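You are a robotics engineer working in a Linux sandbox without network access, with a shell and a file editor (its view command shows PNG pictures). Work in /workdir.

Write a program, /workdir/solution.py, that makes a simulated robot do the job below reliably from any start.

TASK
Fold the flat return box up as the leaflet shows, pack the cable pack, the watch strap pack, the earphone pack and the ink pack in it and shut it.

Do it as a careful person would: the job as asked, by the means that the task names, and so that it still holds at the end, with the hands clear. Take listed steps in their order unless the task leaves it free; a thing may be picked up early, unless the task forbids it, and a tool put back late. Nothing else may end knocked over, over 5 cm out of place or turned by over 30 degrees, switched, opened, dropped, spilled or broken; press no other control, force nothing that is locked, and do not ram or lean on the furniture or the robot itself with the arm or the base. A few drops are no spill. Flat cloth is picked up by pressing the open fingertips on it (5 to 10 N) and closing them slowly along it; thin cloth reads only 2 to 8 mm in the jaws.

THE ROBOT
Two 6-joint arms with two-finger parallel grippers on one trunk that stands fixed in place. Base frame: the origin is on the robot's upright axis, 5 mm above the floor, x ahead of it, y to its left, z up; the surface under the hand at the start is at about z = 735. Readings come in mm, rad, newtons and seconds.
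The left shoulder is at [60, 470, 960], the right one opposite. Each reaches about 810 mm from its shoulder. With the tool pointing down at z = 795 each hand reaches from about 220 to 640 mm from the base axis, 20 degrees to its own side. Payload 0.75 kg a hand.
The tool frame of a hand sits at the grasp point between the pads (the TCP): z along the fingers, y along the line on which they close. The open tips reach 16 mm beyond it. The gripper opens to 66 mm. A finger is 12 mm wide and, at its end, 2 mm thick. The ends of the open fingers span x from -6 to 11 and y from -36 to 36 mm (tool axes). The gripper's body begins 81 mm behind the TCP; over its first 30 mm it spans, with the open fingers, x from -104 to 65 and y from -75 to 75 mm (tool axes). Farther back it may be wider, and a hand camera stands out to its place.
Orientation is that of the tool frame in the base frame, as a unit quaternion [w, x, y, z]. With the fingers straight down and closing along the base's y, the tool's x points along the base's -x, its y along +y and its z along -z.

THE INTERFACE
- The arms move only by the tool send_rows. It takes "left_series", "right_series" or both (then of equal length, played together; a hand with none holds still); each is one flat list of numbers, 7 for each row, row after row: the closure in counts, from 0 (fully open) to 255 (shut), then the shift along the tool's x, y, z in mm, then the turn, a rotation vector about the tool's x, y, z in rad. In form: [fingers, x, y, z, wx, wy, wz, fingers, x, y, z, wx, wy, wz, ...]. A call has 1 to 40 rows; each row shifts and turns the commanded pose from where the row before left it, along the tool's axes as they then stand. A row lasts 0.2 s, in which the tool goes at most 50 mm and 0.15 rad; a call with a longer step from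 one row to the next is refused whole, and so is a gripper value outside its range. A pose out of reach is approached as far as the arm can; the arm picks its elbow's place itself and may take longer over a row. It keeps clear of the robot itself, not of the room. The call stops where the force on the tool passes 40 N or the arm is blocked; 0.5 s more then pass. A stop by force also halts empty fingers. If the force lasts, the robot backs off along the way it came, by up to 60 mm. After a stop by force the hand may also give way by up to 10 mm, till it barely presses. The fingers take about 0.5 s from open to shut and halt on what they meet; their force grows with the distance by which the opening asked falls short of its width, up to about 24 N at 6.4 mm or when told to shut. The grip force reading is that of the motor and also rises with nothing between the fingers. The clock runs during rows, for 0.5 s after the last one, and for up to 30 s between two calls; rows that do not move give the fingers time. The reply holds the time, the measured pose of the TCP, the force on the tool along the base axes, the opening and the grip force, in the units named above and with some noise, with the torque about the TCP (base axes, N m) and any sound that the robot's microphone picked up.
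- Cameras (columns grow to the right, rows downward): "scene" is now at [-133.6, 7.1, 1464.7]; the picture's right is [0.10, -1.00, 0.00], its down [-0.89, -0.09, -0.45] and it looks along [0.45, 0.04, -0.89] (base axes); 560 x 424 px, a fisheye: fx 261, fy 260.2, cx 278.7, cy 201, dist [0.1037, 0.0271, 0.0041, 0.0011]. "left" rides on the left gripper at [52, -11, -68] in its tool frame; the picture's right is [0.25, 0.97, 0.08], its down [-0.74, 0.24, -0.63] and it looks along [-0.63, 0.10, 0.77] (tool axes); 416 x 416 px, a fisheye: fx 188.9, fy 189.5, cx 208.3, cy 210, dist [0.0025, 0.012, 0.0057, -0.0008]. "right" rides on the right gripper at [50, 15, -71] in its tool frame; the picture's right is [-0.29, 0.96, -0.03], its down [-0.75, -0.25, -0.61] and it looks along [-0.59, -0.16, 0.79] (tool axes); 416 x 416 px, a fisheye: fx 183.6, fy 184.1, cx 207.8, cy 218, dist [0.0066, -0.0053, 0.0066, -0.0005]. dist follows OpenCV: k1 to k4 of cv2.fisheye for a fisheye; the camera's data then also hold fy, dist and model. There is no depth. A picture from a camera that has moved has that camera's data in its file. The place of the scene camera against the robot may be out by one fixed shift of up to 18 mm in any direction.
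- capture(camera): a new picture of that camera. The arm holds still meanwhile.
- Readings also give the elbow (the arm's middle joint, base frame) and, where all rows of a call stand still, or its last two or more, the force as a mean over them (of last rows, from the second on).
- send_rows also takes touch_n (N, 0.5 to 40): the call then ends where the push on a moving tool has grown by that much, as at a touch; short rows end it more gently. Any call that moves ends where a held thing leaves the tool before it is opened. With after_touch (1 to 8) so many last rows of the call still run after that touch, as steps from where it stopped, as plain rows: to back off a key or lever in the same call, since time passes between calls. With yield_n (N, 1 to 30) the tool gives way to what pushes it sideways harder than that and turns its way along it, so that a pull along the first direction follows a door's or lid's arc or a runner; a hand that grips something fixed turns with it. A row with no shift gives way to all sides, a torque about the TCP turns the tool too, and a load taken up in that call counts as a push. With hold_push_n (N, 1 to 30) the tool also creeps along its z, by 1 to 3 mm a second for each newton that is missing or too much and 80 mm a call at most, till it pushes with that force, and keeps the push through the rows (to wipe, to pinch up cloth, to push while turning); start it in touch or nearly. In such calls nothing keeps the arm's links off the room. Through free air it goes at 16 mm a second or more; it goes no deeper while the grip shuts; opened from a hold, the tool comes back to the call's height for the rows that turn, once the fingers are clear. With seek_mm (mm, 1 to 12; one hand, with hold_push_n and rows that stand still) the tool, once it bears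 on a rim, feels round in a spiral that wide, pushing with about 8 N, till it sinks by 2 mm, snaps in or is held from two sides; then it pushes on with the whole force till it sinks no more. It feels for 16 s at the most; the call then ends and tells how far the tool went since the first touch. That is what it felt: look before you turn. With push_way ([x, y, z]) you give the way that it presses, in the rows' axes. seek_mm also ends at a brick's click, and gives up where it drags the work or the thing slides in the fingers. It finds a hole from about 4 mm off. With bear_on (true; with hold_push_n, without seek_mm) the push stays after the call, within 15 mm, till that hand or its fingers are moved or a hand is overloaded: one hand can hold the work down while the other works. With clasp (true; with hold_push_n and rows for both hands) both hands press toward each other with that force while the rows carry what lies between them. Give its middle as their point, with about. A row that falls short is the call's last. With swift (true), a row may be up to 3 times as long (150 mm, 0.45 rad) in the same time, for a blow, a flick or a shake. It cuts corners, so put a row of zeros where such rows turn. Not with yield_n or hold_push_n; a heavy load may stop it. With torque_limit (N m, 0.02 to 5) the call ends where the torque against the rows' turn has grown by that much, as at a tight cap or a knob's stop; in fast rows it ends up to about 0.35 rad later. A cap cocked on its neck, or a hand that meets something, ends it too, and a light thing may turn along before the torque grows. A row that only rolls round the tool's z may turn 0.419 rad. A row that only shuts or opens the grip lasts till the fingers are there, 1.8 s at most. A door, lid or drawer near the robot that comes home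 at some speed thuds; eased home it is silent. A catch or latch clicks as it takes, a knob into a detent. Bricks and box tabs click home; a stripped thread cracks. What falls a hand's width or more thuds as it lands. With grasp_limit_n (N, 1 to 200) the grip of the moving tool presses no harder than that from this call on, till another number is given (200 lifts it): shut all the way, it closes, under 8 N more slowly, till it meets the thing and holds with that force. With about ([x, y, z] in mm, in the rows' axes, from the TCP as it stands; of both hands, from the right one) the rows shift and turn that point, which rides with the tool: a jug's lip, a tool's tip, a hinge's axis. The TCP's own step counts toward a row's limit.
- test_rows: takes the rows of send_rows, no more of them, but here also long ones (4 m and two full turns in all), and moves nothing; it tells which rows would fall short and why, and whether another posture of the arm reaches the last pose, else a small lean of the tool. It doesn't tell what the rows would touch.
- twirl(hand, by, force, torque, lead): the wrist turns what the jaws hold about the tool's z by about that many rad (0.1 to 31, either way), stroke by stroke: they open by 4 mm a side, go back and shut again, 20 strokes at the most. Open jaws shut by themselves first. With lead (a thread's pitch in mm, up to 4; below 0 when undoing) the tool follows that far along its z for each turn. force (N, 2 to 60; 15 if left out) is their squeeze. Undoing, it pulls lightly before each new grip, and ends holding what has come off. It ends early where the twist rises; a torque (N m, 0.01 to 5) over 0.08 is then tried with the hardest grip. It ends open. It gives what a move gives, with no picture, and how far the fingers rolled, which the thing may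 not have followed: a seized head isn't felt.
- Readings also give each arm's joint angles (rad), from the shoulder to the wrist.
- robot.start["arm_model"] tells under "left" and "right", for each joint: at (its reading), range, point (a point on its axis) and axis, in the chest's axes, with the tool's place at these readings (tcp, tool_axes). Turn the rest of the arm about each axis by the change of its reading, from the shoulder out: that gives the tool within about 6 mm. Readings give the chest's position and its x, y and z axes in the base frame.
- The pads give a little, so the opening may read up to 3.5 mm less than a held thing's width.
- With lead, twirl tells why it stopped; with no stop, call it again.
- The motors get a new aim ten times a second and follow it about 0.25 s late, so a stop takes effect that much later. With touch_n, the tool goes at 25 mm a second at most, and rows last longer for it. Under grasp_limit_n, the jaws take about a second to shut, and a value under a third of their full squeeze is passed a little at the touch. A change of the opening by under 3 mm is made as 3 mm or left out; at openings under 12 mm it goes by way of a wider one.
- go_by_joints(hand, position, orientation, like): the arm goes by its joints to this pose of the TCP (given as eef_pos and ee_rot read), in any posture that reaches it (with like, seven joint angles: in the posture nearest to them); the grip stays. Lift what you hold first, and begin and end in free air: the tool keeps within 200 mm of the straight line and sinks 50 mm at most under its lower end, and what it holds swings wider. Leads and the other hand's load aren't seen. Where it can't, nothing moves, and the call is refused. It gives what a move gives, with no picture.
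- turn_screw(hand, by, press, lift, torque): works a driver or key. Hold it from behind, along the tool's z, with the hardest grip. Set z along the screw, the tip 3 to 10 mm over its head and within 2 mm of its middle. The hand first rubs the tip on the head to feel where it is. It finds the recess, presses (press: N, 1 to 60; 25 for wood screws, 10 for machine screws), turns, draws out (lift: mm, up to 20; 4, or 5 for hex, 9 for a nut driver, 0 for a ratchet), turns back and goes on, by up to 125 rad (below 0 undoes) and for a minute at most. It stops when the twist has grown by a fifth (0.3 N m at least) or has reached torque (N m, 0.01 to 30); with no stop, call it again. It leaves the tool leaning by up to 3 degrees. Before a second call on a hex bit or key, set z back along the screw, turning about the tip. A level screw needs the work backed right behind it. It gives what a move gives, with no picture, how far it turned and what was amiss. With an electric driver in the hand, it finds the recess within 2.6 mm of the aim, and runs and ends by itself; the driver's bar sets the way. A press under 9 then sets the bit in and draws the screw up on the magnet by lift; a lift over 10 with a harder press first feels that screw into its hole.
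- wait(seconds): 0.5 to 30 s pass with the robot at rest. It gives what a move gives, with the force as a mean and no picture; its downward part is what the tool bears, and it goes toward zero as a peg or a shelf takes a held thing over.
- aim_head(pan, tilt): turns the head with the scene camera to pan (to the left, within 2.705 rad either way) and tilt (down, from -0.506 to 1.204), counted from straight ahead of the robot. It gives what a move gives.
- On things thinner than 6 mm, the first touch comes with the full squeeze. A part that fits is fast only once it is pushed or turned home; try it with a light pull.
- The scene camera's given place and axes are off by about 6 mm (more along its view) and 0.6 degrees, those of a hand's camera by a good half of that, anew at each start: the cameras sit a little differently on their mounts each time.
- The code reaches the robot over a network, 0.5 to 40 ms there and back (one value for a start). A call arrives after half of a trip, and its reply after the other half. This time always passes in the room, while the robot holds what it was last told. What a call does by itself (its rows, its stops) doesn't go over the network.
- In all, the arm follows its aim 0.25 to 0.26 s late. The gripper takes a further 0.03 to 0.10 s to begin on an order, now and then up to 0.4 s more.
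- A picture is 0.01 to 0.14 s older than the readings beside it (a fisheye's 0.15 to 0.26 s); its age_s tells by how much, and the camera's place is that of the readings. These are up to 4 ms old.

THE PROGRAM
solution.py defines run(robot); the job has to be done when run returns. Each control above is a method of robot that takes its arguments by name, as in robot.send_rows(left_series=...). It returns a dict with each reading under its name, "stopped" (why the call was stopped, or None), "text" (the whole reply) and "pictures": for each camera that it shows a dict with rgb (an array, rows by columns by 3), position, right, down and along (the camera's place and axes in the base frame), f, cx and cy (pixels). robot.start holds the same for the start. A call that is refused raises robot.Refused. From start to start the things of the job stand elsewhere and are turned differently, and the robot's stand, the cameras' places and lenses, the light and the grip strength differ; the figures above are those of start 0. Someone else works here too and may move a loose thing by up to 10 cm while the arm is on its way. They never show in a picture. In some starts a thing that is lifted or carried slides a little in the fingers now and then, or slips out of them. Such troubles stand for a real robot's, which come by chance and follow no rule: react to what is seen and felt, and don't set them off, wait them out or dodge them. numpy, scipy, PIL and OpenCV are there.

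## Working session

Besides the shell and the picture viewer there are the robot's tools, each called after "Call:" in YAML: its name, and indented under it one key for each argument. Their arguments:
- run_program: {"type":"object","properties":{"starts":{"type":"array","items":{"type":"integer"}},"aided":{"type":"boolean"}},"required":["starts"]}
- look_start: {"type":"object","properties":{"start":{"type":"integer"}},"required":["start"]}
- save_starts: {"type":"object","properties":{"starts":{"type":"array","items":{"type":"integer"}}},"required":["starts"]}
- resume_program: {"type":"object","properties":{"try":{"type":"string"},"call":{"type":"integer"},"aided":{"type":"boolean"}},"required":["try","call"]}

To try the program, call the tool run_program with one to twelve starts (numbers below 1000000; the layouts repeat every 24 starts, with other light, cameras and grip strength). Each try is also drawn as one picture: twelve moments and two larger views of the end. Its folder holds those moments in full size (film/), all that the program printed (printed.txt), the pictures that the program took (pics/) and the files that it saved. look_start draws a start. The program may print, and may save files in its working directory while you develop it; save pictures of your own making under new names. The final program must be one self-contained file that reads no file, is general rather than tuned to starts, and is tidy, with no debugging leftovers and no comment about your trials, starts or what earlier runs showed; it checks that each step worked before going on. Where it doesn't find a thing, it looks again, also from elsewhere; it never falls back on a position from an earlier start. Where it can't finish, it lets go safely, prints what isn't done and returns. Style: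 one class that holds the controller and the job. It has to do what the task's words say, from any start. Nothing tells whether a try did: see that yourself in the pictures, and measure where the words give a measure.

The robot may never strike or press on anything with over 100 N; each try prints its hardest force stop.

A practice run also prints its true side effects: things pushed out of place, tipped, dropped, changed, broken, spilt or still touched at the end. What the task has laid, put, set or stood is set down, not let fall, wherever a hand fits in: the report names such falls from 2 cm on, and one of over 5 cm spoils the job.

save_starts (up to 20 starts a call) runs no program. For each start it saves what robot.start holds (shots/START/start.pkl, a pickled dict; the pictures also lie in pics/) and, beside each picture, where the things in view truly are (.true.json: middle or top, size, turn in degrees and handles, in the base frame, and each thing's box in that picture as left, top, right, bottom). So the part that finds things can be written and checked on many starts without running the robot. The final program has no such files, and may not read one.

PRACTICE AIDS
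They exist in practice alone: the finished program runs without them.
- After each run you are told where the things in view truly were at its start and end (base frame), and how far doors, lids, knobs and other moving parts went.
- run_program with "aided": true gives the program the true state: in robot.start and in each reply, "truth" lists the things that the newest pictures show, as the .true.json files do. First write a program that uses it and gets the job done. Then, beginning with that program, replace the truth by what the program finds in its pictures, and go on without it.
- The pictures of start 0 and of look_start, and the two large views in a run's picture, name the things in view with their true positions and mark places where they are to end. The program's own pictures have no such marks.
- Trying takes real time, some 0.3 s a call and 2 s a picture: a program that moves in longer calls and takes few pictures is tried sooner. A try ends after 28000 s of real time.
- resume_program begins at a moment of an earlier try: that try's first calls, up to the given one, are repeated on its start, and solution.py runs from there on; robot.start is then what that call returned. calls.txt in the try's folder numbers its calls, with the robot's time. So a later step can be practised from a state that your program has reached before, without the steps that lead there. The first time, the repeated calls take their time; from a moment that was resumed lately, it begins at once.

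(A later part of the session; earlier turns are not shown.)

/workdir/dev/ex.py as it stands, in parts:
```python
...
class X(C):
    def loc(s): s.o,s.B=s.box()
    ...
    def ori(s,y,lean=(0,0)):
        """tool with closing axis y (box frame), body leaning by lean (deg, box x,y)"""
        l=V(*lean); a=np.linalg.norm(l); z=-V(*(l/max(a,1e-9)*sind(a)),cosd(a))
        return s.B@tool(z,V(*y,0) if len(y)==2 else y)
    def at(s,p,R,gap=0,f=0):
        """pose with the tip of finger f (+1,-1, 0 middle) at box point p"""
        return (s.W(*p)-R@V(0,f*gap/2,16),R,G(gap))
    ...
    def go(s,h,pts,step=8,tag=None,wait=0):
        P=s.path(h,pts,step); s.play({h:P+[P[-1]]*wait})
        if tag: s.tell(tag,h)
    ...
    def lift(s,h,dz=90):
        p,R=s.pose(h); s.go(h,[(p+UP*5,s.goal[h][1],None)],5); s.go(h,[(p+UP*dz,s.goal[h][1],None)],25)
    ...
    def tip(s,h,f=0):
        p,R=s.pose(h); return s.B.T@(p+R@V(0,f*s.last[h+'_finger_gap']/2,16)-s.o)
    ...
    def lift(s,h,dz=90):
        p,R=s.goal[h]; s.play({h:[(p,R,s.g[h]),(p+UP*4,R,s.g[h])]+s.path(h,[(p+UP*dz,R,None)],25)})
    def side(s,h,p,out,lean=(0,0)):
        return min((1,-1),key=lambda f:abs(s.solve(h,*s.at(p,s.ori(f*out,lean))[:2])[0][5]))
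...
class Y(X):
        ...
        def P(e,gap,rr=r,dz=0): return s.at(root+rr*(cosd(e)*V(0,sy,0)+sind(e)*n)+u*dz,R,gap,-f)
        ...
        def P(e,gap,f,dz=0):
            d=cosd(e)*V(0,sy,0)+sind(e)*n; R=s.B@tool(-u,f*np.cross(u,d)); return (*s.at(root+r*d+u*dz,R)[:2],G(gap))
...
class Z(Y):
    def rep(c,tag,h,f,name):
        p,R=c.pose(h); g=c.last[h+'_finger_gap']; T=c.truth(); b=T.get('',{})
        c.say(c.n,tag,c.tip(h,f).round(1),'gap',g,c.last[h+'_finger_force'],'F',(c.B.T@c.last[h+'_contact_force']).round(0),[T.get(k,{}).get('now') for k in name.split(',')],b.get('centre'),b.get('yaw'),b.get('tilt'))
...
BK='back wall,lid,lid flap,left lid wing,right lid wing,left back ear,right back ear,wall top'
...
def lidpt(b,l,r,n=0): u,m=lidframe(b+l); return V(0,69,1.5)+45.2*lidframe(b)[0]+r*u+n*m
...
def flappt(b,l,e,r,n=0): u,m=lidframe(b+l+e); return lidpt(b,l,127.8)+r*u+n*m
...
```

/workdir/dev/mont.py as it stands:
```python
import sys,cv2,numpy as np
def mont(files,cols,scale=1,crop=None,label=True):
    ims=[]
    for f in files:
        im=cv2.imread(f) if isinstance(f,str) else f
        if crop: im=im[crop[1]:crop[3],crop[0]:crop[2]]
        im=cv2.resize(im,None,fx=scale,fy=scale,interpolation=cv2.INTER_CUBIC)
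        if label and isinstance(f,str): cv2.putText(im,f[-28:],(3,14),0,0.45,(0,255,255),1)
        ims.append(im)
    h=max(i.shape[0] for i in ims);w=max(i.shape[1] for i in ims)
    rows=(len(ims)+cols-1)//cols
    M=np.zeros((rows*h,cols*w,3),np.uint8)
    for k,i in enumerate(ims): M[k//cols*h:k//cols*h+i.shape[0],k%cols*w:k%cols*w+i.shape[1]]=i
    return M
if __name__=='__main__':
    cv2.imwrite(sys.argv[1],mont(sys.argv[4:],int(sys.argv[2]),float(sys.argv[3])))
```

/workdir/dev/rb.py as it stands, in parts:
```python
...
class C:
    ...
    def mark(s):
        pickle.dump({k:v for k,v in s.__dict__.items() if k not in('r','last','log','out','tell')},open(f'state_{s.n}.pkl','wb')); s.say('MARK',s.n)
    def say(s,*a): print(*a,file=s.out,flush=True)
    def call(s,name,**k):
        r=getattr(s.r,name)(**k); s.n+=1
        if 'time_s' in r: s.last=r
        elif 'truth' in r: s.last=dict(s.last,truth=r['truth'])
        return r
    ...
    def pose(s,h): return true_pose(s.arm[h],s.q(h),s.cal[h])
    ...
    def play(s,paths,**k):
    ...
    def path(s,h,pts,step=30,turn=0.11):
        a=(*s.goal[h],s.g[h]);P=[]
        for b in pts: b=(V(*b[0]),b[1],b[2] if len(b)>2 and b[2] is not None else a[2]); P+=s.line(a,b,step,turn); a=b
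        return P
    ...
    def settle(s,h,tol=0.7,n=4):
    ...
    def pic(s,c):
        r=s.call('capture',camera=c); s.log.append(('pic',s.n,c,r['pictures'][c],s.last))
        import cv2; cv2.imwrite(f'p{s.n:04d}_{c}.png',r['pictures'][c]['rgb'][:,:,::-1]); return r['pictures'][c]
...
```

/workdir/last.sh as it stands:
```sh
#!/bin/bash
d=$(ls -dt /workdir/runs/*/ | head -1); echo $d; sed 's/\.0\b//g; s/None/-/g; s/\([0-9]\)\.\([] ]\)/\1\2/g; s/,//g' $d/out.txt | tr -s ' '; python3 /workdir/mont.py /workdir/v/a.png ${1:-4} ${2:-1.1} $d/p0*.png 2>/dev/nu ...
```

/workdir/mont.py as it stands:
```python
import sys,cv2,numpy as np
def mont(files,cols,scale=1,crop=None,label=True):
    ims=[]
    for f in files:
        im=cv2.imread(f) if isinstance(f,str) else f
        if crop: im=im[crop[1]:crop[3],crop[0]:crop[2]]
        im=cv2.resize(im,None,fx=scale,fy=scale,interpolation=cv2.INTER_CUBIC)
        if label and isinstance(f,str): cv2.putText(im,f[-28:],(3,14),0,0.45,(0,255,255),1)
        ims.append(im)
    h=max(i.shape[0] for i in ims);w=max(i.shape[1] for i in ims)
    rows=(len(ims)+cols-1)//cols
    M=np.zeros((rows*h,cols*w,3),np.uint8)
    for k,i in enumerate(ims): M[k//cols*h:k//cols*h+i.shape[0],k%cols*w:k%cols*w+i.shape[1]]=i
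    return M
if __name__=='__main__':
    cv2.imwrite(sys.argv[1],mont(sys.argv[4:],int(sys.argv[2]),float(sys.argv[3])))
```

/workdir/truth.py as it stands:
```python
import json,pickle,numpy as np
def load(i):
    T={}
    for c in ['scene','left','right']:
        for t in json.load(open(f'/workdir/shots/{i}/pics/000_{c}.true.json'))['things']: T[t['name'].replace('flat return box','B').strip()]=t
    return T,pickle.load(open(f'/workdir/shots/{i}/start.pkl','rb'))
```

Call:
resume_program:
  try: "075_start4"
  call: 353
  aided: true

```text
start 4: the program ran to its end; ended at 998 s after 136 calls; force stops 0; side effects: flat box flap is still touched; picture: runs/081_start4/film.png
truly, at the start (base frame, mm): flat return box middle [315.0, -120.0, 736.0], turned -89.0 degrees; cable pack middle [302.0, 94.0, 747.0], turned -144.0 degrees; flat return box inside top [317.0, -120.0, 737.0], turned -89.0 degrees; watch strap pack middle [304.0, 173.0, 747.0], turned -143.0 degrees; earphone pack middle [401.0, 96.0, 748.0], turned 105.0 degrees; ink pack middle [413.0, 186.0, 748.0], turned 105.0 degrees; flat return box back wall middle [407.0, -119.0, 736.0], turned to -0.0 degrees (shut 90.0, open 0.0); flat return box right side middle [317.0, -229.0, 736.0], turned to 0.0 degrees (shut 90.0, open 0.0); flat return box front wall middle [223.0, -121.0, 736.0], turned to -0.0 degrees (shut 90.0, open 0.0); flat return box left side middle [314.0, -11.0, 736.0], turned to 0.0 degrees (shut 90.0, open 0.0); flat return box wall top middle [198.0, -122.0, 736.0], turned to -0.0 degrees (shut 90.0, open 0.0); flat return box right back ear middle [408.0, -227.0, 736.0], turned to 0.0 degrees (shut 90.0, open 0.0); flat return box right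 front ear middle [223.0, -230.0, 736.0], turned to -0.0 degrees (shut 90.0, open 0.0); flat return box left back ear middle [405.0, -10.0, 736.0], turned to 0.0 degrees (shut 90.0, open 0.0); flat return box inner wall middle [172.0, -122.0, 736.0], turned to 0.0 degrees (shut 90.0, open 0.0); flat return box left front ear middle [219.0, -12.0, 736.0], turned to -0.0 degrees (shut 90.0, open 0.0)
truly, at the end (base frame, mm): flat return box middle [325.0, -134.0, 736.0], turned -172.0 degrees; cable pack middle [369.0, -157.0, 746.0], turned 102.0 degrees; flat return box inside top [325.0, -135.0, 737.0], turned -172.0 degrees; watch strap pack middle [299.0, -171.0, 746.0], turned 100.0 degrees; earphone pack middle [292.0, -120.0, 747.0], turned -81.0 degrees; ink pack middle [355.0, -108.0, 747.0], turned -81.0 degrees; flat return box lid flap middle [329.0, -166.0, 896.0], turned to 66.2 degrees (shut 90.0, open 0.0); flat return box wall top middle [315.0, -68.0, 782.0], turned to 76.7 degrees (shut 90.0, open 0.0); flat return box front wall middle [315.0, -65.0, 759.0], turned to 89.5 degrees (shut 90.0, open 0.0); flat return box inner wall middle [316.0, -72.0, 760.0], turned to 102.2 degrees (shut 90.0, open 0.0); flat return box right front ear middle [258.0, -76.0, 759.0], turned to 89.6 degrees (shut 90.0, open 0.0); flat return box lid middle [335.0, -205.0, 835.0], turned to 51.2 degrees (shut 90.0, open 0.0); flat return box right lid wing middle [251.0, -199.0, 832.0], turned to 90.5 degrees (shut 90.0, open 0.0); flat return box left lid wing middle [414.0, -176.0, 832.0], turned to 89.4 degrees (shut 90.0, open 0.0); flat return box left side middle [411.0, -121.0, 759.0], turned to 88.7 degrees (shut 90.0, open 0.0); flat return box right side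 middle [239.0, -146.0, 759.0], turned to 88.7 degrees (shut 90.0, open 0.0)
truly, parts that move: flat return box back wall turns from 90 (shut) to 0 (open) degrees: -0 at the start, -0 to 90.6 on the way, 58 at the end; flat return box right side turns from 90 (shut) to 0 (open) degrees: 0 at the start, 0 to 88.8 on the way, 88.7 at the end; flat return box front wall turns from 90 (shut) to 0 (open) degrees: -0 at the start, -0 to 89.6 on the way, 89.5 at the end; flat return box left side turns from 90 (shut) to 0 (open) degrees: 0 at the start, 0 to 88.8 on the way, 88.7 at the end; flat return box wall top turns from 90 (shut) to 0 (open) degrees: -0 at the start, -0 to 76.7 on the way, 76.7 at the end; flat return box right back ear turns from 90 (shut) to 0 (open) degrees: 0 at the start, 0 to 90.1 on the way, 89.7 at the end; flat return box right front ear turns from 90 (shut) to 0 (open) degrees: -0 at the start, -0 to 89.6 on the way, 89.6 at the end; flat return box left back ear turns from 90 (shut) to 0 (open) degrees: 0 at the start, 0 to 90.1 on the way, 89.7 at the end
```

```bash
cd /workdir; ./last.sh 6 0.55 | tail -n +13
```

```text
ink pack right 39 37.8 8.8
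[-33.57 -21.2 12.5 ] [ 323 -143 734.5]
MARK 456
jump [-0 0 0.02 -0.01 -0 -0 ] - 921.1
[ 0.91 0.86 1.54 1.57 0.68 -0.57]
MARK 458
(array([-0.26 0.52 2.13 0.92 1.23 -1.14]) np.float64(0.009172940351153923)) (array([ 0.36 0.46 2.22 1.37 0.9 -1.01]) np.float64(0.018826476851489433)) (array([0.75 0.41 1.98 0.19 0.7 0.39]) np.float64(0.001990469445419775))
462 [ -1.7 148.5 124.6] gap 65.8 0.1 F [-4 3 -3] [57.7 2.2 69.6 89.5 90.8 - - 76.7] [324 -144 736] -171 0
464 [ -1.6 105 112.1] gap 65.8 0 F [-2 1 2] [71.9 4 69.6 89.5 90.8 88.8 88.1 76.7] [324 -144 736] -171 0
466 [ -2.6 80.7 102 ] gap 65.8 0.1 F [1 1 2] [83 4.9 69.6 89.5 90.8 88.9 88.9 76.7] [324 -144 736] -171 0
468 [-2 48.2 93.2] gap 65.5 0.1 F [3 4 2] [90.6 25.6 - 89.5 90.8 90.1 90.1 76.7] [323 -144 736] -172 0
470 61.20991168435931 [-4.6 76.7 40.1] gap 65.8 0 F [ 1 3 -1] [90.6 59.7 69.6 89.5 90.8 90.1 90.1 76.7] [326 -143 736] -171 0
MARK 470
473 at [ 0 -65.9 99.5] gap 0 26.2 F [-2 5 -3] [90.6 59.4 71 89.5 90.8 90.1 90.1 76.7] [326 -142 736] -171 0
475 in [ 4.9 -41.5 87.5] gap 0 26 F [ 1 -9 2] [90.5 57.6 139.3 89.5 90.8 90 90.1 76.7] [325 -136 736] -172 0
475 61.80769727289595 [-3.1 63.8 45.3] gap 65.8 0 F [ 0 6 -2] [90.5 57.6 139.3 89.5 90.8 90 90.1 76.7] [325 -136 736] -172 0
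MARK 475
477 65.14721327686124 [ 5.6 -42 67.6] gap 0 25.1 F [ 0 -1 3] [90.5 61.1 134.7 89.5 90.8 90 90.1 76.7] [325 -135 736] -172 0
479 69.1524964671323 [ 5.4 -42.8 56.8] gap 0 26.1 F [ 1 -4 2] [90.6 66.4 135.4 89.5 90.8 90.1 90.1 76.7] [325 -135 736] -172 0
480 71.78138786106652 [ 5.3 -44 53.7] gap 0 25.3 F [ 0 -4 -1] [90.5 68.2 136.7 89.5 90.8 90.1 90.1 76.7] [325 -134 736] -172 0
481 out [ -1.3 -85.6 57.1] gap 0 25.6 F [-2 5 -3] [85 75.8 78.1 89.5 90.7 89.1 89.1 76.7] [325 -134 736] -172 0
482 91 [-4 65.8 46.9] gap 66.1 1.1 F [1 0 4] [88 82.4 60.7 89.4 90.5 89.4 89.4 76.7] [325 -134 736] -172 0
483 16 [-5 64.8 49.1] gap 65.8 0.1 F [2 3 2] [89.5 80 62 89.4 90.5 89.5 89.5 76.7] [325 -134 736] -172 0
484 22 [-5.5 63.6 49.8] gap 65.8 0 F [1 0 1] [90.2 78.8 62 89.4 90.5 89.7 89.7 76.7] [325 -134 736] -172 0
MARK 485
487 off [ 2.5 41.5 159.4] gap 65.8 0.2 F [ 1 1 -3] [58.3 51.3 66.2 89.4 90.5 - - 76.7] [325 -134 736] -172 0
489 off [ 2.6 41.5 159.7] gap 65.8 0 F [-1 -1 -3] [58 51.2 66.2 89.4 90.5 - - 76.7] [325 -134 736] -172 0
```

```bash
cd /workdir; grep -c lost runs/081_start4/out.txt; cat >> dev/ex.py <<'E'
def tuck(c,h,L='left'):
    f=c.side(h,(0,70,60),V(0,1,0),(0,35)); A=V(0,70.5,38); off={h:V(0,0,0),L:V(0,0,0)}
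    def Q(l):
        D=np.array([lidpt(90,l,x,-1.5)-A for x in np.linspace(0,80,321)]); d=D[np.argmin(abs(np.linalg.norm(D,axis=1)-66))]
        return c.at(A,c.ori((0,f),(0,np.degrees(np.arctan2(d[2],-d[1])))),66,f)
    def lam(): t=c.tip(h,-f)-V(0,69,46.7); return 90-np.degrees(np.arctan2(t[2]-1.6,-t[1]))
    def run(P):
        c.play({k:[(p+off[k],R,g) for p,R,g in S] for k,S in P.items()})
        for k,S in P.items():
            p,R,g=S[-1]; v=V(0,-f*33*(k==h),16); pp,RR=c.pose(k); off[k]=np.clip(off[k]+.7*(p+R@v-pp-RR@v),-15,15)
        c.pic('scene'); c.rep(round(lam()),L,0,BK); c.say('    ',c.tip(h,f),c.tip(h,-f),c.B.T@off[h],c.B.T@off[L])
    run({h:[Q(66)]}); run({h:[Q(66)]}); run({h:[Q(66)]})
    RL=c.goal[L][1]; T=lambda l,e,r,n=2:c.at(flappt(90,l,e,r,-1.5-n),RL); l=lam()
    c.go(L,[c.at((0,-100,42),RL),c.at((0,-100,80),RL),T(l,70,25,10)]); c.settle(L,1.5,1); c.pic('scene'); c.rep('at',L,0,BK)
    run({L:[T(l,70,25,6),T(l,70,25,2)]+[T(l,e,25,1) for e in (78,86,94,102,110)],h:[Q(66)]}); run({L:[T(66,110,25,1)],h:[Q(66)]}); c.mark()
    for S in(np.linspace(68,72,3),np.linspace(73,77,3)): run({h:[Q(a) for a in S],L:[T(a,108,25,1) for a in S]})
    for k in range(3):
        run({h:[Q(a) for a in(79,82)]})
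        if lam()>80: break
    c.go(L,[c.at((0,-90,58),RL)]); c.rep('out',L,0,BK)
    run({h:[Q(a) for a in(85,88,91,91)]}); run({h:[Q(93)]})
    c.call('wait',seconds=8); c.mark(); c.lift(h,120); c.pic('scene'); c.rep('off',h,0,BK); c.call('wait',seconds=30); c.pic('scene'); c.rep('off',h,0,BK)
E
cat > solution.py <<'E'
import sys; sys.path.insert(0,'/workdir/dev')
from ex import *
def run(robot):
    c=Z(robot,state=('081_start4',470)); h='right'; L='left'; c.tell=lambda *a:0; c.pic('scene'); c.loc()
    tuck(c,h)
E
```

```text
0
```

Call:
resume_program:
  try: "081_start4"
  call: 470
  aided: true

```text
start 4: the program ran to its end; ended at 998 s after 30 calls; force stops 0; side effects: none; picture: runs/082_start4/film.png
truly, at the start (base frame, mm): flat return box middle [315.0, -120.0, 736.0], turned -89.0 degrees; cable pack middle [302.0, 94.0, 747.0], turned -144.0 degrees; flat return box inside top [317.0, -120.0, 737.0], turned -89.0 degrees; watch strap pack middle [304.0, 173.0, 747.0], turned -143.0 degrees; earphone pack middle [401.0, 96.0, 748.0], turned 105.0 degrees; ink pack middle [413.0, 186.0, 748.0], turned 105.0 degrees; flat return box back wall middle [407.0, -119.0, 736.0], turned to -0.0 degrees (shut 90.0, open 0.0); flat return box right side middle [317.0, -229.0, 736.0], turned to 0.0 degrees (shut 90.0, open 0.0); flat return box front wall middle [223.0, -121.0, 736.0], turned to -0.0 degrees (shut 90.0, open 0.0); flat return box left side middle [314.0, -11.0, 736.0], turned to 0.0 degrees (shut 90.0, open 0.0); flat return box wall top middle [198.0, -122.0, 736.0], turned to -0.0 degrees (shut 90.0, open 0.0); flat return box right back ear middle [408.0, -227.0, 736.0], turned to 0.0 degrees (shut 90.0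, open 0.0); flat return box right front ear middle [223.0, -230.0, 736.0], turned to -0.0 degrees (shut 90.0, open 0.0); flat return box left back ear middle [405.0, -10.0, 736.0], turned to 0.0 degrees (shut 90.0, open 0.0); flat return box inner wall middle [172.0, -122.0, 736.0], turned to 0.0 degrees (shut 90.0, open 0.0); flat return box left front ear middle [219.0, -12.0, 736.0], turned to -0.0 degrees (shut 90.0, open 0.0)
truly, at the end (base frame, mm): flat return box middle [323.0, -139.0, 736.0], turned -172.0 degrees; cable pack middle [367.0, -160.0, 746.0], turned 101.0 degrees; flat return box inside top [323.0, -141.0, 737.0], turned -172.0 degrees; flat return box wall top middle [313.0, -74.0, 782.0], turned to 76.7 degrees (shut 90.0, open 0.0); flat return box front wall middle [313.0, -70.0, 759.0], turned to 89.5 degrees (shut 90.0, open 0.0); flat return box lid flap middle [315.0, -82.0, 767.0], turned to 88.2 degrees (shut 90.0, open 0.0); flat return box inner wall middle [314.0, -77.0, 760.0], turned to 102.2 degrees (shut 90.0, open 0.0); flat return box right front ear middle [256.0, -82.0, 759.0], turned to 89.6 degrees (shut 90.0, open 0.0); flat return box lid middle [324.0, -146.0, 783.0], turned to 91.0 degrees (shut 90.0, open 0.0); flat return box left lid wing middle [405.0, -131.0, 766.0], turned to 89.2 degrees (shut 90.0, open 0.0); flat return box left side middle [409.0, -126.0, 759.0], turned to 89.4 degrees (shut 90.0, open 0.0); flat return box right lid wing middle [243.0, -155.0, 766.0], turned to 90.5 degrees (shut 90.0, open 0.0); flat return box right side middle [237.0, -152.0, 759.0], turned to 89.4 degrees (shut 90.0, open 0.0); flat return box back wall middle [333.0, -208.0, 759.0], turned to 87.0 degrees (shut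 90.0, open 0.0); flat return box right back ear middle [272.0, -213.0, 759.0], turned to 89.3 degrees (shut 90.0, open 0.0); flat return box left back ear middle [393.0, -195.0, 759.0], turned to 89.3 degrees (shut 90.0, open 0.0)
truly, parts that move: flat return box back wall turns from 90 (shut) to 0 (open) degrees: -0 at the start, -0 to 90.6 on the way, 87 at the end; flat return box right side turns from 90 (shut) to 0 (open) degrees: 0 at the start, 0 to 89.4 on the way, 89.4 at the end; flat return box front wall turns from 90 (shut) to 0 (open) degrees: -0 at the start, -0 to 89.6 on the way, 89.5 at the end; flat return box left side turns from 90 (shut) to 0 (open) degrees: 0 at the start, 0 to 89.4 on the way, 89.4 at the end; flat return box wall top turns from 90 (shut) to 0 (open) degrees: -0 at the start, -0 to 76.7 on the way, 76.7 at the end; flat return box right back ear turns from 90 (shut) to 0 (open) degrees: 0 at the start, 0 to 90.7 on the way, 89.3 at the end; flat return box right front ear turns from 90 (shut) to 0 (open) degrees: -0 at the start, -0 to 89.6 on the way, 89.6 at the end; flat return box left back ear turns from 90 (shut) to 0 (open) degrees: 0 at the start, 0 to 90.6 on the way, 89.3 at the end
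```

```bash
cd /workdir; ./last.sh 6 0.55
```

```text
/workdir/runs/082_start4/
473 63 [ 1 -71.8 30.3] gap 0 26 F [ 2 -5 2] [90.6 61.2 69.6 89.5 90.8 90.1 90.1 76.7] [325 -144 736] -171 0
 [-2.56 75.64 39.6 ] [-3.19 19.5 73.91] [ 2.23 -3.55 -0.9 ] [0 0 0]
475 65 [ 1 -71.8 30.3] gap 0 25.5 F [ 2 -6 2] [90.6 64.2 69.6 89.5 90.8 90.1 90.1 76.7] [325 -144 736] -171 0
 [-1.61 72.05 38.56] [-2.18 15.78 72.66] [ 3.76 -4.49 -0.92] [0 0 0]
477 65 [ 1 -71.8 30.3] gap 0 25.9 F [ 1 -6 2] [90.6 63.5 69.6 89.5 90.8 90.1 90.1 76.7] [325 -144 736] -171 0
 [-1.23 71.53 39.65] [-1.47 15.22 73.69] [ 4.79 -5.04 -1.67] [0 0 0]
480 at [ -3 -68.1 91.7] gap 0 25.6 F [-2 4 -2] [90.6 63 69.6 89.5 90.8 90.1 90.1 76.7] [325 -143 736] -171 0
482 65 [ -6.1 -52.5 71.1] gap 0 25.4 F [ 2 -7 2] [90.4 63.2 111.6 89.5 90.8 89.9 90.1 76.7] [324 -142 736] -171 0
 [-0.18 68.89 39.99] [ 0.5 12.49 74.45] [ 4.44 -3.78 -2.89] [4.26 0.78 3.82]
484 66 [ 1.5 -49.2 73.2] gap 0 25.6 F [-3 2 -3] [89.2 65.6 117 89.5 90.8 89.9 90.1 76.7] [324 -142 736] -171 0
 [-0.26 70.15 38.43] [ 0.21 13.77 72.94] [ 4.3 -3.41 -3.05] [ 3.24 -1.17 4.29]
MARK 484
486 73 [ -0.4 -55.4 60.5] gap 0 25.5 F [ 2 -4 2] [86 76.3 103.5 89.5 90.8 89.9 90.1 76.7] [324 -142 736] -171 0
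 [ 0.98 72.19 36.6 ] [ 0.45 13.12 65.59] [ 3.99 -4.66 -2.07] [ 3.52 -0.9 4.78]
488 78 [ -1 -56.2 52 ] gap 0 25.1 F [ 1 -4 1] [86.3 80.7 104.4 89.5 90.8 89.9 90.1 76.7] [324 -142 736] -171 0
 [ 1.6 71.84 37.18] [ 0.88 10.47 60.89] [ 3.37 -5.59 -1.25] [ 4.23 -0.62 3.63]
490 81 [ -1.2 -56.3 51 ] gap 0 25.9 F [ 0 -5 1] [86.3 84 106.3 89.3 90.5 89.2 89.2 76.7] [324 -142 736] -172 0
 [ 1.64 72.35 38.52] [ 0.95 9.6 57.28] [ 2.71 -7.05 -1.57] [ 4.23 -0.62 3.63]
491 out [ -2 -85.3 56.3] gap 0 26.1 F [-3 5 -3] [86.5 84.7 91.4 89.3 90.5 89.3 89.3 76.7] [324 -142 736] -172 0
493 92 [ -1.9 -85.5 56.3] gap 0 26.4 F [-3 5 -3] [90.6 90.5 89.9 89.3 90.5 90.6 90.7 76.7] [324 -142 736] -172 0
 [ 1.88 69.04 36.72] [ 1.77 3.85 45.61] [ 1.47 -6.09 -0.53] [ 4.23 -0.62 3.63]
495 93 [ -1.9 -85.5 56.3] gap 0 26 F [-2 5 -3] [90.6 91.5 88.9 89.3 90.5 90.6 90.6 76.7] [324 -142 736] -172 0
 [ 1.72 69.2 38.07] [ 1.8 3.72 44.6 ] [ 0.21 -5.23 -0.39] [ 4.23 -0.62 3.63]
MARK 496
498 off [ 4.9 33.4 156.7] gap 65.8 0 F [-0 0 -3] [87 91 88.2 89.2 90.5 - 89.3 76.7] [323 -139 736] -172 0
500 off [ 5 33.5 157 ] gap 65.8 0.1 F [ 0 -0 -2] [87 91 88.2 89.2 90.5 - 89.3 76.7] [323 -139 736] -172 0
```

```bash
cd /workdir; cat dev/geo.py dev/flatfit.py; cat t5.py; cat runs/004_start4/solution.py; python3 - <<'E'
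from truth import *
for i in (0,7):
    T,S=load(i)
    for h in('left','right'):
        m=S['arm_model'][h]
        if h=='right': print(m)
print({k:v for k,v in S['pictures']['left'].items() if k!='rgb'})
E
```

```text
import numpy as np, cv2, json
from scipy.spatial.transform import Rotation as Rot
def loadpic(f):
    d=json.load(open(f[:-4]+'.json')); d={k:(np.array(v) if isinstance(v,list) else v) for k,v in d.items()}
    d['rgb']=cv2.imread(f)[:,:,::-1].copy(); return d
def camR(p):
    R=np.c_[p['right'],p['down'],p['along']]; u,_,v=np.linalg.svd(R); return u@v
def projc(p,X):
    r=np.hypot(X[...,0],X[...,1])+1e-9; t=np.arctan2(r,X[...,2]); k=p['dist']; t2=t*t
    d=t*(1+t2*(k[0]+t2*(k[1]+t2*(k[2]+t2*k[3]))))/r
    return np.stack([p['cx']+p['f']*d*X[...,0],p['cy']+p['fy']*d*X[...,1]],-1)
from kin import *; from geo import *
from scipy.ndimage import map_coordinates
HALF=[(0,-165),(32,-165),(34,-167.5),(62,-167.5),(64,-165),(81.5,-165),(84,-121),(84,-116),(88,-116),(90,-116),(90,-123.5),(120,-123.5),(129.5,-108),(129.5,-67),(131.5,-66),(131.5,66),(130.5,67),(130.5,100),(120,119),(90,119),(90,116),(82,120),(92,125),(102,135),(112,150),(118.5,163),(118.5,224),(83,237),(82,243),(75,244),(65,281),(0,281)]
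def samples(half,step=5):
    P=[];N=[];I=[]
    for sg in(1,-1):
        for k,(a,b) in enumerate(zip(half[:-1],half[1:])):
            a=V(*a);b=V(*b);L=np.linalg.norm(b-a)
            if L<9: continue
            n=V(b[1]-a[1],a[0]-b[0])/L
            for t in np.linspace(2.5/L,1-2.5/L,max(2,int(L/step))): P.append(np.r_[(a+t*(b-a))*V(sg,1),0]);N.append(np.r_[n*V(sg,1),0]);I.append((k,t))
    return np.array(P),np.array(N),np.array(I)
def feat(p):
    im=cv2.GaussianBlur(p['rgb'].astype(np.float32),(0,0),0.7)
    return np.log((im[...,0]+4)/(im[...,1]+4)),im.max(2)
def fit(p,R,t,P,N,ranges=(25,14,8,4,3,3)):
    F,L=feat(p); R0,t0=R,t
    for rg in ranges:
        X=P.copy(); X[:,2]=np.where(((t-P)*N).sum(1)>0,0,3)
        uv=projc(p,(X-t)@R); T=projc(p,(X+np.cross([0,0,1],N)-t)@R)-uv; n=np.c_[T[:,1],-T[:,0]]; n/=np.linalg.norm(n,axis=1)[:,None]
        sc=((projc(p,(X+N-t)@R)-uv)*n).sum(1); n*=np.sign(sc)[:,None]
        s=np.arange(-rg-2.5,rg+2.6,.5); g=uv[:,None]+s[None,:,None]*n[:,None]
        f=map_coordinates(F,[g[...,1],g[...,0]],order=1); l=map_coordinates(L,[g[...,1],g[...,0]],order=1)
        a,b=f[:,:-10],f[:,10:]; ok=(a>0.05)&(b<-0.15)&(l[:,:-10]>40)&(l[:,10:]>35)
        d=(f[:,3:-7]-f[:,7:-3])*ok; k=d.argmax(1); i=np.arange(len(k)); good=d[i,k]>0.1
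        w=np.array([f[i,k+j] for j in range(11)]).T; w=np.clip(w[:,:-1]-w[:,1:],0,9)**2+1e-9; off=s[k]+(w*(np.arange(10)*.5+.25)).sum(1)/w.sum(1)
        if good.sum()<20: return None
        J=np.array([((projc(p,(X-t-e[:3])@(rotv(e[3:]/200)@R))-uv)*n).sum(1)/.1 for e in np.eye(6)*.1]).T[good]; o=off[good]
        x=np.zeros(6); pr=np.r_[t-t0,logR(R@R0.T)*200]
        for it in range(12):
            r=o-J@x; w=1/(1+(r/(0.4+rg*.7**it*.4))**2); Hs=J.T@(J*w[:,None])+np.eye(6)/15**2; x=np.linalg.solve(Hs,J.T@(w*o)-pr/15**2)
        t=t+x[:3]; R=rotv(x[3:]/200)@R
    return dict(R=R,t=t,good=good,r=o-J@x,sc=np.abs(sc[good]),H=Hs,uv=uv,w=w)
import sys; sys.path.insert(0,'dev')
from flatfit import *; import pickle; from mont import mont; from plot import *
from scipy.optimize import least_squares
D,P,N,I=pickle.load(open('cal.pkl','rb'))
def grav(a,q):
    p,R,Pt,A=a.chain(q)
    ms=[(1,0.8,Pt[1]*.3+Pt[2]*.7),(2,0.32,Pt[2]*.6+Pt[4]*.4),(3,0.41,Pt[2]*.15+Pt[4]*.85),(4,0.12,Pt[4]*.6+Pt[5]*.4),(5,0.6,p+R@V(-5,0,-100))]
    return np.array([sum(m*9.81e-3*A[j]@np.cross(c-Pt[j],[0,0,-1]) for k,m,c in ms if k>=j) for j in range(6)])
IM=[]
for run in('004_start4','004_start9'):
  for h in('right','left'):
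    S=[d for d in D if d['run']==run and d['h']==h and d['f'] and np.median(np.abs(d['f']['r']))<.2 and d['f']['good'].sum()>50]
    if len(S)<5: print(run,h,len(S)); continue
    a=Arm(S[0]['st'],h)
    for d in S:
        p=V(*d['last'][h+'_eef_pos']);R=quatR(d['last'][h+'_ee_rot']); d['q']=a.ik(p,R,np.array(d['last'][h+'_joint angles'])[USED])[0]; d['g']=grav(a,d['q'])
        d['m']=(R.T@(d['p']['position']-p),R.T@camR(d['p'])); d['W']=np.linalg.cholesky(np.linalg.inv(np.linalg.inv(d['f']['H'])*.3**2+np.eye(6)*.3**2)).T
    mt=np.mean([d['m'][0] for d in S],0); mR=Rot.from_matrix([d['m'][1] for d in S]).mean().as_matrix()
    print(run,h,len(S),mt,np.std([d['m'][0] for d in S],0))

    def res(x):
        E=[]
        for d in S:
            dq=(x[:6]+x[6:12]*d['g']+x[12:18]*np.tanh(d['g']/V(1,.1,.1,.03,.03,.005))+x[34:40]*(d['q']-a.q0))/1000
            R=a.fk(d['q']+dq)[1]; p=a.fk(d['q']+dq+x[28:34]/1000)[0]
            t=p+R@(mt+x[18:21]); Rc=R@rotv(x[21:24]/1000)@mR; B=rotv([x[40]/1000,x[41]/1000,x[27]/1000])@d['B']
            E.append(np.r_[B.T@(t-d['c']-x[24:27])-(d['t']-V(0,1.5,0))*(1+x[42]/1000),logR(B.T@Rc@d['R'].T)*200])
        return np.array(E)
    for name,on in(('off',{}),('base',{(24,27):10,(40,42):10}),('scale',{(42,43):10}),('sag',{(7,12):30}),('back',{(7,12):30,(15,18):20}),('sep',{(28,34):40}),('gain',{(34,40):20})):
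        sg=np.zeros(43); sg[:6]=50; sg[18:28]=np.r_[[2.5]*3,[6]*3,[.5]*3,3]
        for (i,j),v in on.items(): sg[i:j]=v
        k=np.where(sg>0)[0]
        def X(z): x=np.zeros(43); x[k]=z*sg[k]; return x
        s=least_squares(lambda z:np.r_[np.concatenate([d['W']@e for d,e in zip(S,res(X(z)))]),z],np.zeros(len(k)),method='lm'); x=X(s.x); E=res(x)
        print(' ',name,round(s.cost),np.sqrt((E**2).mean(0))*V(1,1,1,.286,.286,.286),'off',x[:6].round(0),x[18:21],[x[i:j].round(1) for i,j in on])
import sys,time; sys.path.insert(0,'/workdir/dev')
from rb0 import *
def run(robot):
    c=C(robot); rng=np.random.default_rng(0)
    B=V(*[t for t in robot.start['truth'] if t['name']=='flat return box'][0]['centre'])
    c.last=robot.aim_head(pan=0,tilt=0.95)
    c.move('left',[380,380,1000],Rz(-20)@DOWN)
    for h,N in(('right',45),('left',20)):
        k=0
        while k<N:
            sg=1 if h=='left' else -1
            p=V(rng.uniform(290,560),rng.uniform(-300,30) if h=='right' else rng.uniform(-150,80),rng.uniform(800,920))
            az=np.degrees(np.arctan2(p[1]-sg*470,p[0]-60))
            R=Rz(az)@Ry(rng.uniform(-35,20))@Rx(rng.uniform(-30,30))@Rz(rng.uniform(-120,120))@DOWN
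            q,e=c.arm[h].ik(p,R,c.q(h))
            cam=p+R@V(50,0,-70); along=R@V(-.6,0,.8)
            if e>0.1 or q[2]>2.7 or unit(B+V(60,0,0)-cam)@along<0.75 or (p-R[:,2]*150)[0]<270: continue
            k+=1;t=time.time()
            c.move(h,p,R); c.move(h,p,R,wait=1); t1=time.time(); c.pic(h)
            print(round(t1-t,1),round(time.time()-t1,1))
            for j in range(2): c.move(h,c.cmd[h][0]+rng.normal(0,8,3),R)
        c.move(h,[380,sg*380,1000],Rz(-sg*20)@DOWN)
        c.pic('scene')
    c.save()
{'at': [0.8971, 0.22427, 0.0, 1.3631, -0.0014, 1.57045, 0.89204], 'range': [[-3.05433, 3.05433], [-1.81514, 1.22173], [0.0, 0.0], [0.03491, 3.10669], [-3.05433, 3.05433], [-1.8326, 2.19911], [-3.05433, 3.05433]], 'point': [[60.0, -470.0, -48.1], [60.0, -470.0, 0.0], [60.0, -470.0, 0.0], [137.8, -372.5, 279.2], [262.6, -216.2, 275.9], [325.0, -138.1, 274.3], [324.0, -139.5, 169.5]], 'axis': [[0.0, 0.0, 1.0], [-0.7815, 0.6239, 0.0], [0.0, 0.0, 0.0], [-0.7815, 0.6239, 0.0], [0.6238, 0.7814, -0.0166], [-0.7815, 0.6239, -0.0015], [-0.009, -0.0136, -0.9999]], 'slides': [False, False, False, False, False, False, False], 'tcp': [323.3, -140.8, 74.6], 'tool_axes': [[-1.0, -0.0043, 0.0083], [-0.0044, 0.9999, -0.0136], [-0.0082, -0.0136, -0.9999]]}
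{'at': [0.73513, 0.2255, 0.0, 1.4193, 0.0, 1.51233, 0.72902], 'range': [[-3.05433, 3.05433], [-1.81514, 1.22173], [0.0, 0.0], [0.03491, 3.10669], [-3.05433, 3.05433], [-1.8326, 2.19911], [-3.05433, 3.05433]], 'point': [[60.0, -470.0, -48.0], [60.0, -470.0, 0.0], [60.0, -470.0, 0.0], [152.8, -386.1, 279.1], [300.7, -252.3, 264.3], [374.7, -185.4, 256.9], [373.5, -186.5, 152.2]], 'axis': [[0.0, 0.0, 1.0], [-0.6707, 0.7417, 0.0], [0.0, 0.0, 0.0], [-0.6707, 0.7417, 0.0], [0.7397, 0.6689, -0.0739], [-0.6707, 0.7417, -0.0001], [-0.0114, -0.0104, -0.9999]], 'slides': [False, False, False, False, False, False, False], 'tcp': [372.5, -187.5, 57.2], 'tool_axes': [[-0.9999, -0.0053, 0.0107], [-0.0054, 0.9999, -0.0104], [-0.0106, -0.0104, -0.9999]]}
{'position': array([ 285.4,   88.6, 1063.4]), 'right': array([-0.2653,  0.9638, -0.0272]), 'down': array([0.8192, 0.2403, 0.5208]), 'along': array([ 0.5085,  0.1159, -0.8533]), 'f': 184.5, 'cx': 211.9, 'cy': 212.5, 'fy': 185.1, 'dist': array([ 0.0002, -0.0027,  0.0053, -0.    ]), 'model': 'fisheye', 'age_s': 0.178}
```

```bash
cd /workdir; for r in 047 049 050 051 055 059 060 062 065; do echo "== $r"; tail -n +4 runs/${r}_start4/solution.py; done
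```

```text
== 047
    c=Z(robot,state=('046_start4',127)); h='right'; c.pic('scene'); c.loc()
    c.lift('left',20); c.hold('left',(-20,135),42,14); c.pic(h); c.loc()
    a=(h,FW,(0,-117.5),(0,-1),46.5); f=c.pinch(*a); c.pic(h); c.loc()
    c.crimp(*a,f,17,84); c.loc(); c.mark()
    out=V(0,-1,0); R=lambda t:c.ori(f*out,out[:2]*t)
    P=lambda phi,th,g=0,r=22:(*c.at(chainpt(phi,th,r),R(90-th))[:2],G(g))
    c.lift(h,35); c.go(h,[P(0,50,30,60)],15); c.settle(h,1,2); c.go(h,[P(0,48,30)]); c.rep('at',h,0,FW); c.go(h,[P(0,48,0)],wait=2); c.rep('grip',h,0,FW); c.pic(h)
    for A in((10,20,30),(40,50,60),(70,80,90)):
        c.go(h,[P(p,p+48) for p in A]); c.rep(A[-1],h,0,FW)
    c.call('wait',seconds=8); c.pic(h); c.pic('scene'); c.mark()
    c.go(h,[P(p,p+40) for p in (80,70,60,52)]); c.go(h,[P(52,92,30)],wait=1); c.go(h,[P(52,92,30,70)]); c.rep('rel',h,0,FW); c.pic(h); c.pic('scene'); c.mark()
== 049
    c=Z(robot,state=('048_start4',170)); h='right'; c.pic('scene'); c.loc()
    out=V(0,-1,0); f=np.sign((c.B.T@c.goal[h][1][:,1])@out); R=lambda t:c.ori(f*out,out[:2]*t)
    def S(phi,top,th,r=30,n=-2.5,g=None):
        p=chain3(phi,top,th,r,n); return c.at(p,R(np.clip(115-th,0,45)),g if g is not None else np.clip(p[1]+71.5 if th>180 else (th-90)*.5,0,36),-f)
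    c.go(h,[S(23,3,63,70,-8)],15); c.settle(h,1,2); c.go(h,[S(23,3,63,30,-8)]); c.rep('at',h,-f,FW)
    for P in([(23,3,65),(30,6,80),(40,7,95)],[(50,7,107),(60,7,118),(70,8,130)],[(80,8,141),(90,8,152)],[(90,9,165),(90,10,180)],[(90,12,195),(90,15,210)],[(90,30,222),(90,45,235)]):
        c.go(h,[S(*p) for p in P],5); c.rep(P[-1],h,-f,FW)
        if P[-1][2]>170: c.pic(h); c.mark()
    for P in([(90,60,247)],[(90,75,258)],[(90,90,270)]):
        c.go(h,[S(*p,n=-1.5) for p in P],3); c.rep(P[-1],h,-f,FW); c.pic(h); c.mark()
    c.go(h,[(*c.goal[h],255)],wait=1); c.rep('shut',h,-f,FW); c.pic(h); c.pic('scene'); c.mark()
== 050
    c=Z(robot,state=('049_start4',179)); h='right'; c.pic(h); c.loc()
    out=V(0,-1,0); f=np.sign((c.B.T@c.goal[h][1][:,1])@out); R=lambda t:c.ori(f*out,out[:2]*t)
    def S(phi,top,th,w,r=30,n=-1.5):
        p=chain3(phi,top,th,r,n); return c.at(p,R(0),p[1]+70.5+w,-f)
    for P in([(90,10,180,12),(90,12,195,10),(90,15,210,7)],[(90,20,222,3),(90,30,235,0)],[(90,45,247,-2)],[(90,65,258,-3)],[(90,90,270,-4)]):
        c.go(h,[S(*p) for p in P],4); c.rep(P[-1],h,-f,FW); c.mark()
    c.go(h,[(*c.goal[h],255)],wait=1); c.rep('shut',h,-f,FW); c.pic(h); c.mark()
== 051
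    c=Z(robot,state=('050_start4',187)); h='right'; c.pic(h); c.loc()
    out=V(0,-1,0); f=np.sign((c.B.T@c.goal[h][1][:,1])@out); R=lambda t:c.ori(f*out,out[:2]*t)
    S=lambda z,g,y=-65.7:(*c.at((0,y,z),R(0))[:2],G(g))
    for z,g in((21,12),(12,12),(12,0),(7,0),(9,13),(9,20)):
        c.go(h,[S(z,g)],3,wait=1); c.rep((z,g),h,0,FW); c.mark()
    c.pic(h)
== 055
    c=Z(robot,state=('043_start4',68)); h='right'; c.pic('scene'); c.loc()
    for nm,sx in(('left side',-1),('right side',1)):
        a=(h,nm,(86.5*sx,20),(sx,0),45); f=c.side(h,V(86.5*sx,20,0),V(sx,0,0))
        c.fly(h,c.at((43*sx,20,8),c.ori((f*sx,0)),66,-f))
        c.crimp(*a,f,70,154,46,N=24); c.loc(); c.lift(h)
    c.carry(h,V(87,0,25),(1,0),0,[(365,-310,10)]); c.pic('scene'); c.loc(); c.mark()
    c.hold('left',(-20,135),42,14)
    for nm,sx in(('left side',-1),('right side',1)):
        c.ear(h,sx,-1,86,152); c.pic(h)
    c.pic('scene'); c.loc(); c.mark()
    front1(c); c.pic(h); c.loc(); front2(c)
== 059
    c=Z(robot,state=('051_start4',191)); h='right'; c.pic(h); c.loc(); c.rep('start',h,0,FW); c.say(c.B.T@c.goal[h][1],c.q(h),c.last['left_contact_force'])
    c.lift('left'); c.park('left')
    bring(c,h,[(350,-260,-45),(340,-190,-95)]); c.rep('site',h,0,FW); c.say(c.q(h)); c.mark()
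    L='left'; l=V(-45,0); xy=(-70,-64); R=min((c.ori(l,l),c.ori(-l,l)),key=lambda R:abs(c.solve(L,*c.at((*xy,50),R)[:2])[0][5]))
    c.fly(L,c.at((-110,-64,75),R)); c.go(L,[c.at((*xy,58),R)]); c.settle(L,1,2); c.rep('above',L,0,FW); c.pic(L); c.mark()
    for F in (0,10,20,28,34):
        c.push(L,[c.at((*xy,48),R)],-UP*F,4,wait=1); c.rep(F,L,0,FW)
    c.pic(L); c.mark()
    c.go(h,[(*c.goal[h],G(12))],wait=1); c.rep('loose',h,0,FW)
    c.go(h,[(*c.goal[h],G(30))],wait=1); c.rep('open',h,0,FW)
    c.lift(L,40); c.rep('off',h,0,FW); c.pic(L); c.mark()
== 060
def run(robot):
    c=Z(robot,state=('059_start4',201)); h='right'; L='left'; R=c.goal[L][1]; xy=(-70,-64)
    c.push(h,[(c.goal[h][0]-UP*3,c.goal[h][1],None)],-UP*4)
    c.push(L,[c.at((*xy,45),R)],-UP*12,4); c.push(L,[c.at((*xy,43),R)],-UP*24,4,wait=1); c.rep(24,L,0,FW)
    c.call('send_rows',right_series=[255,0,0,0,0,0,0]*5,grasp_limit_n=12); c.rep('12N',L,0,FW); c.say(c.last['right_finger_gap'],c.last['text'][-60:])
    c.call('send_rows',right_series=[255,0,0,0,0,0,0]*5,grasp_limit_n=7); c.rep('7N',L,0,FW); c.say(c.last['right_finger_gap'],c.last['text'][-60:])
    c.call('send_rows',right_series=[255,0,0,0,0,0,0]*5,grasp_limit_n=3); c.rep('3N',L,0,FW); c.say(c.last['right_finger_gap'],c.last['text'][-60:]); c.say(list(c.last))
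    c.move(h,*c.goal[h],G(24),wait=1,grasp_limit_n=200); c.rep('open',L,0,FW)
    c.push(L,[c.at((*xy,42),R)],-UP*32,4,wait=1); c.call('wait',seconds=6); c.rep(32,L,0,FW)
    c.go(h,[(*c.goal[h],255)],wait=1); c.rep('regrip',h,0,FW)
    c.lift(L,40); c.rep('off',L,0,FW); c.pic(L); c.park(L)
    c.go(h,[(*c.goal[h],G(30))],wait=1); c.lift(h); c.pic(h); c.loc(); c.mark()
    R=c.goal[h][1]@Rz(180); c.fly(h,c.at((0,-65.7,25),R,35)); c.go(h,[(*c.goal[h],255)],wait=1); c.rep('grip',h,0,FW)
    bring(c,h,[(335,-160,-140),(335,-130,-180)]); c.push(h,[(*c.goal[h],None)],-UP*3); c.go(h,[(*c.goal[h],G(30))],wait=1); c.lift(h); c.park(h); c.pic('scene'); c.loc(); c.rep('site',h,0,FW); c.mark()
    c.hold(L,(0,-65.7),50,12,z=48)
    for sx in(1,-1): c.ear(h,sx,1,88,135,r=36); c.pic(h); c.rep('ear',h,0,BK)
    c.mark()
== 062
    c=Z(robot,state=('060_start4',217)); h='right'; L='left'; c.tell=lambda *a:0; c.pic(h); c.loc()
    R=c.goal[h][1]@Rz(180); c.fly(h,c.at((0,-65.7,25),R,35)); c.go(h,[(*c.goal[h],255)],wait=1)
    bring(c,h,[(335,-135,-155)]); c.push(h,[(*c.goal[h],None)],-UP*3); c.go(h,[(*c.goal[h],G(30))],wait=1); c.lift(h); c.park(h); c.pic('scene'); c.loc()
    c.hold(L,(0,-65.7),50,12,z=48)
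    for sx in(1,-1): c.ear(h,sx,1,88,154,r=37); c.pic(h); c.rep('ear',h,0,BK)
    c.lift(L); c.park(L); c.pic('scene'); c.loc(); del c.tell; c.mark()
    backwall(c,to=86); c.park(h); c.pic('scene'); c.pic(h); b=c.now('back wall')
    c.hold(L,(0,-65.7),50,12,z=48); c.mark()
    for sx in(1,-1): wing(c,h,sx,b); wing2(c,h,sx,b)
== 065
    c=Z(robot,state=('062_start4',300)); h='right'; L='left'; c.tell=lambda *a:0
    c.cmd[L]=c.read(L); c.lead[L]*=0; c.lift(L); c.park(L); c.pic('scene'); c.loc()
    f=c.side(h,(0,-65.7,25),V(0,1,0)); c.fly(h,c.at((0,-65.7,25),c.ori((0,f)),35),190); c.go(h,[(*c.goal[h],255)],wait=1)
    bring(c,h,[(325,-130,-168)]); c.push(h,[(*c.goal[h],None)],-UP*3); c.go(h,[(*c.goal[h],G(30))],wait=1); c.lift(h,170); c.park(h); c.pic('scene'); c.loc(); b=39
    c.hold(L,(0,-65.7),45,16,z=48)
    wing(c,h,-1,b); wing2(c,h,-1,b); flap(c,h,b); flap2(c,h,b)
```

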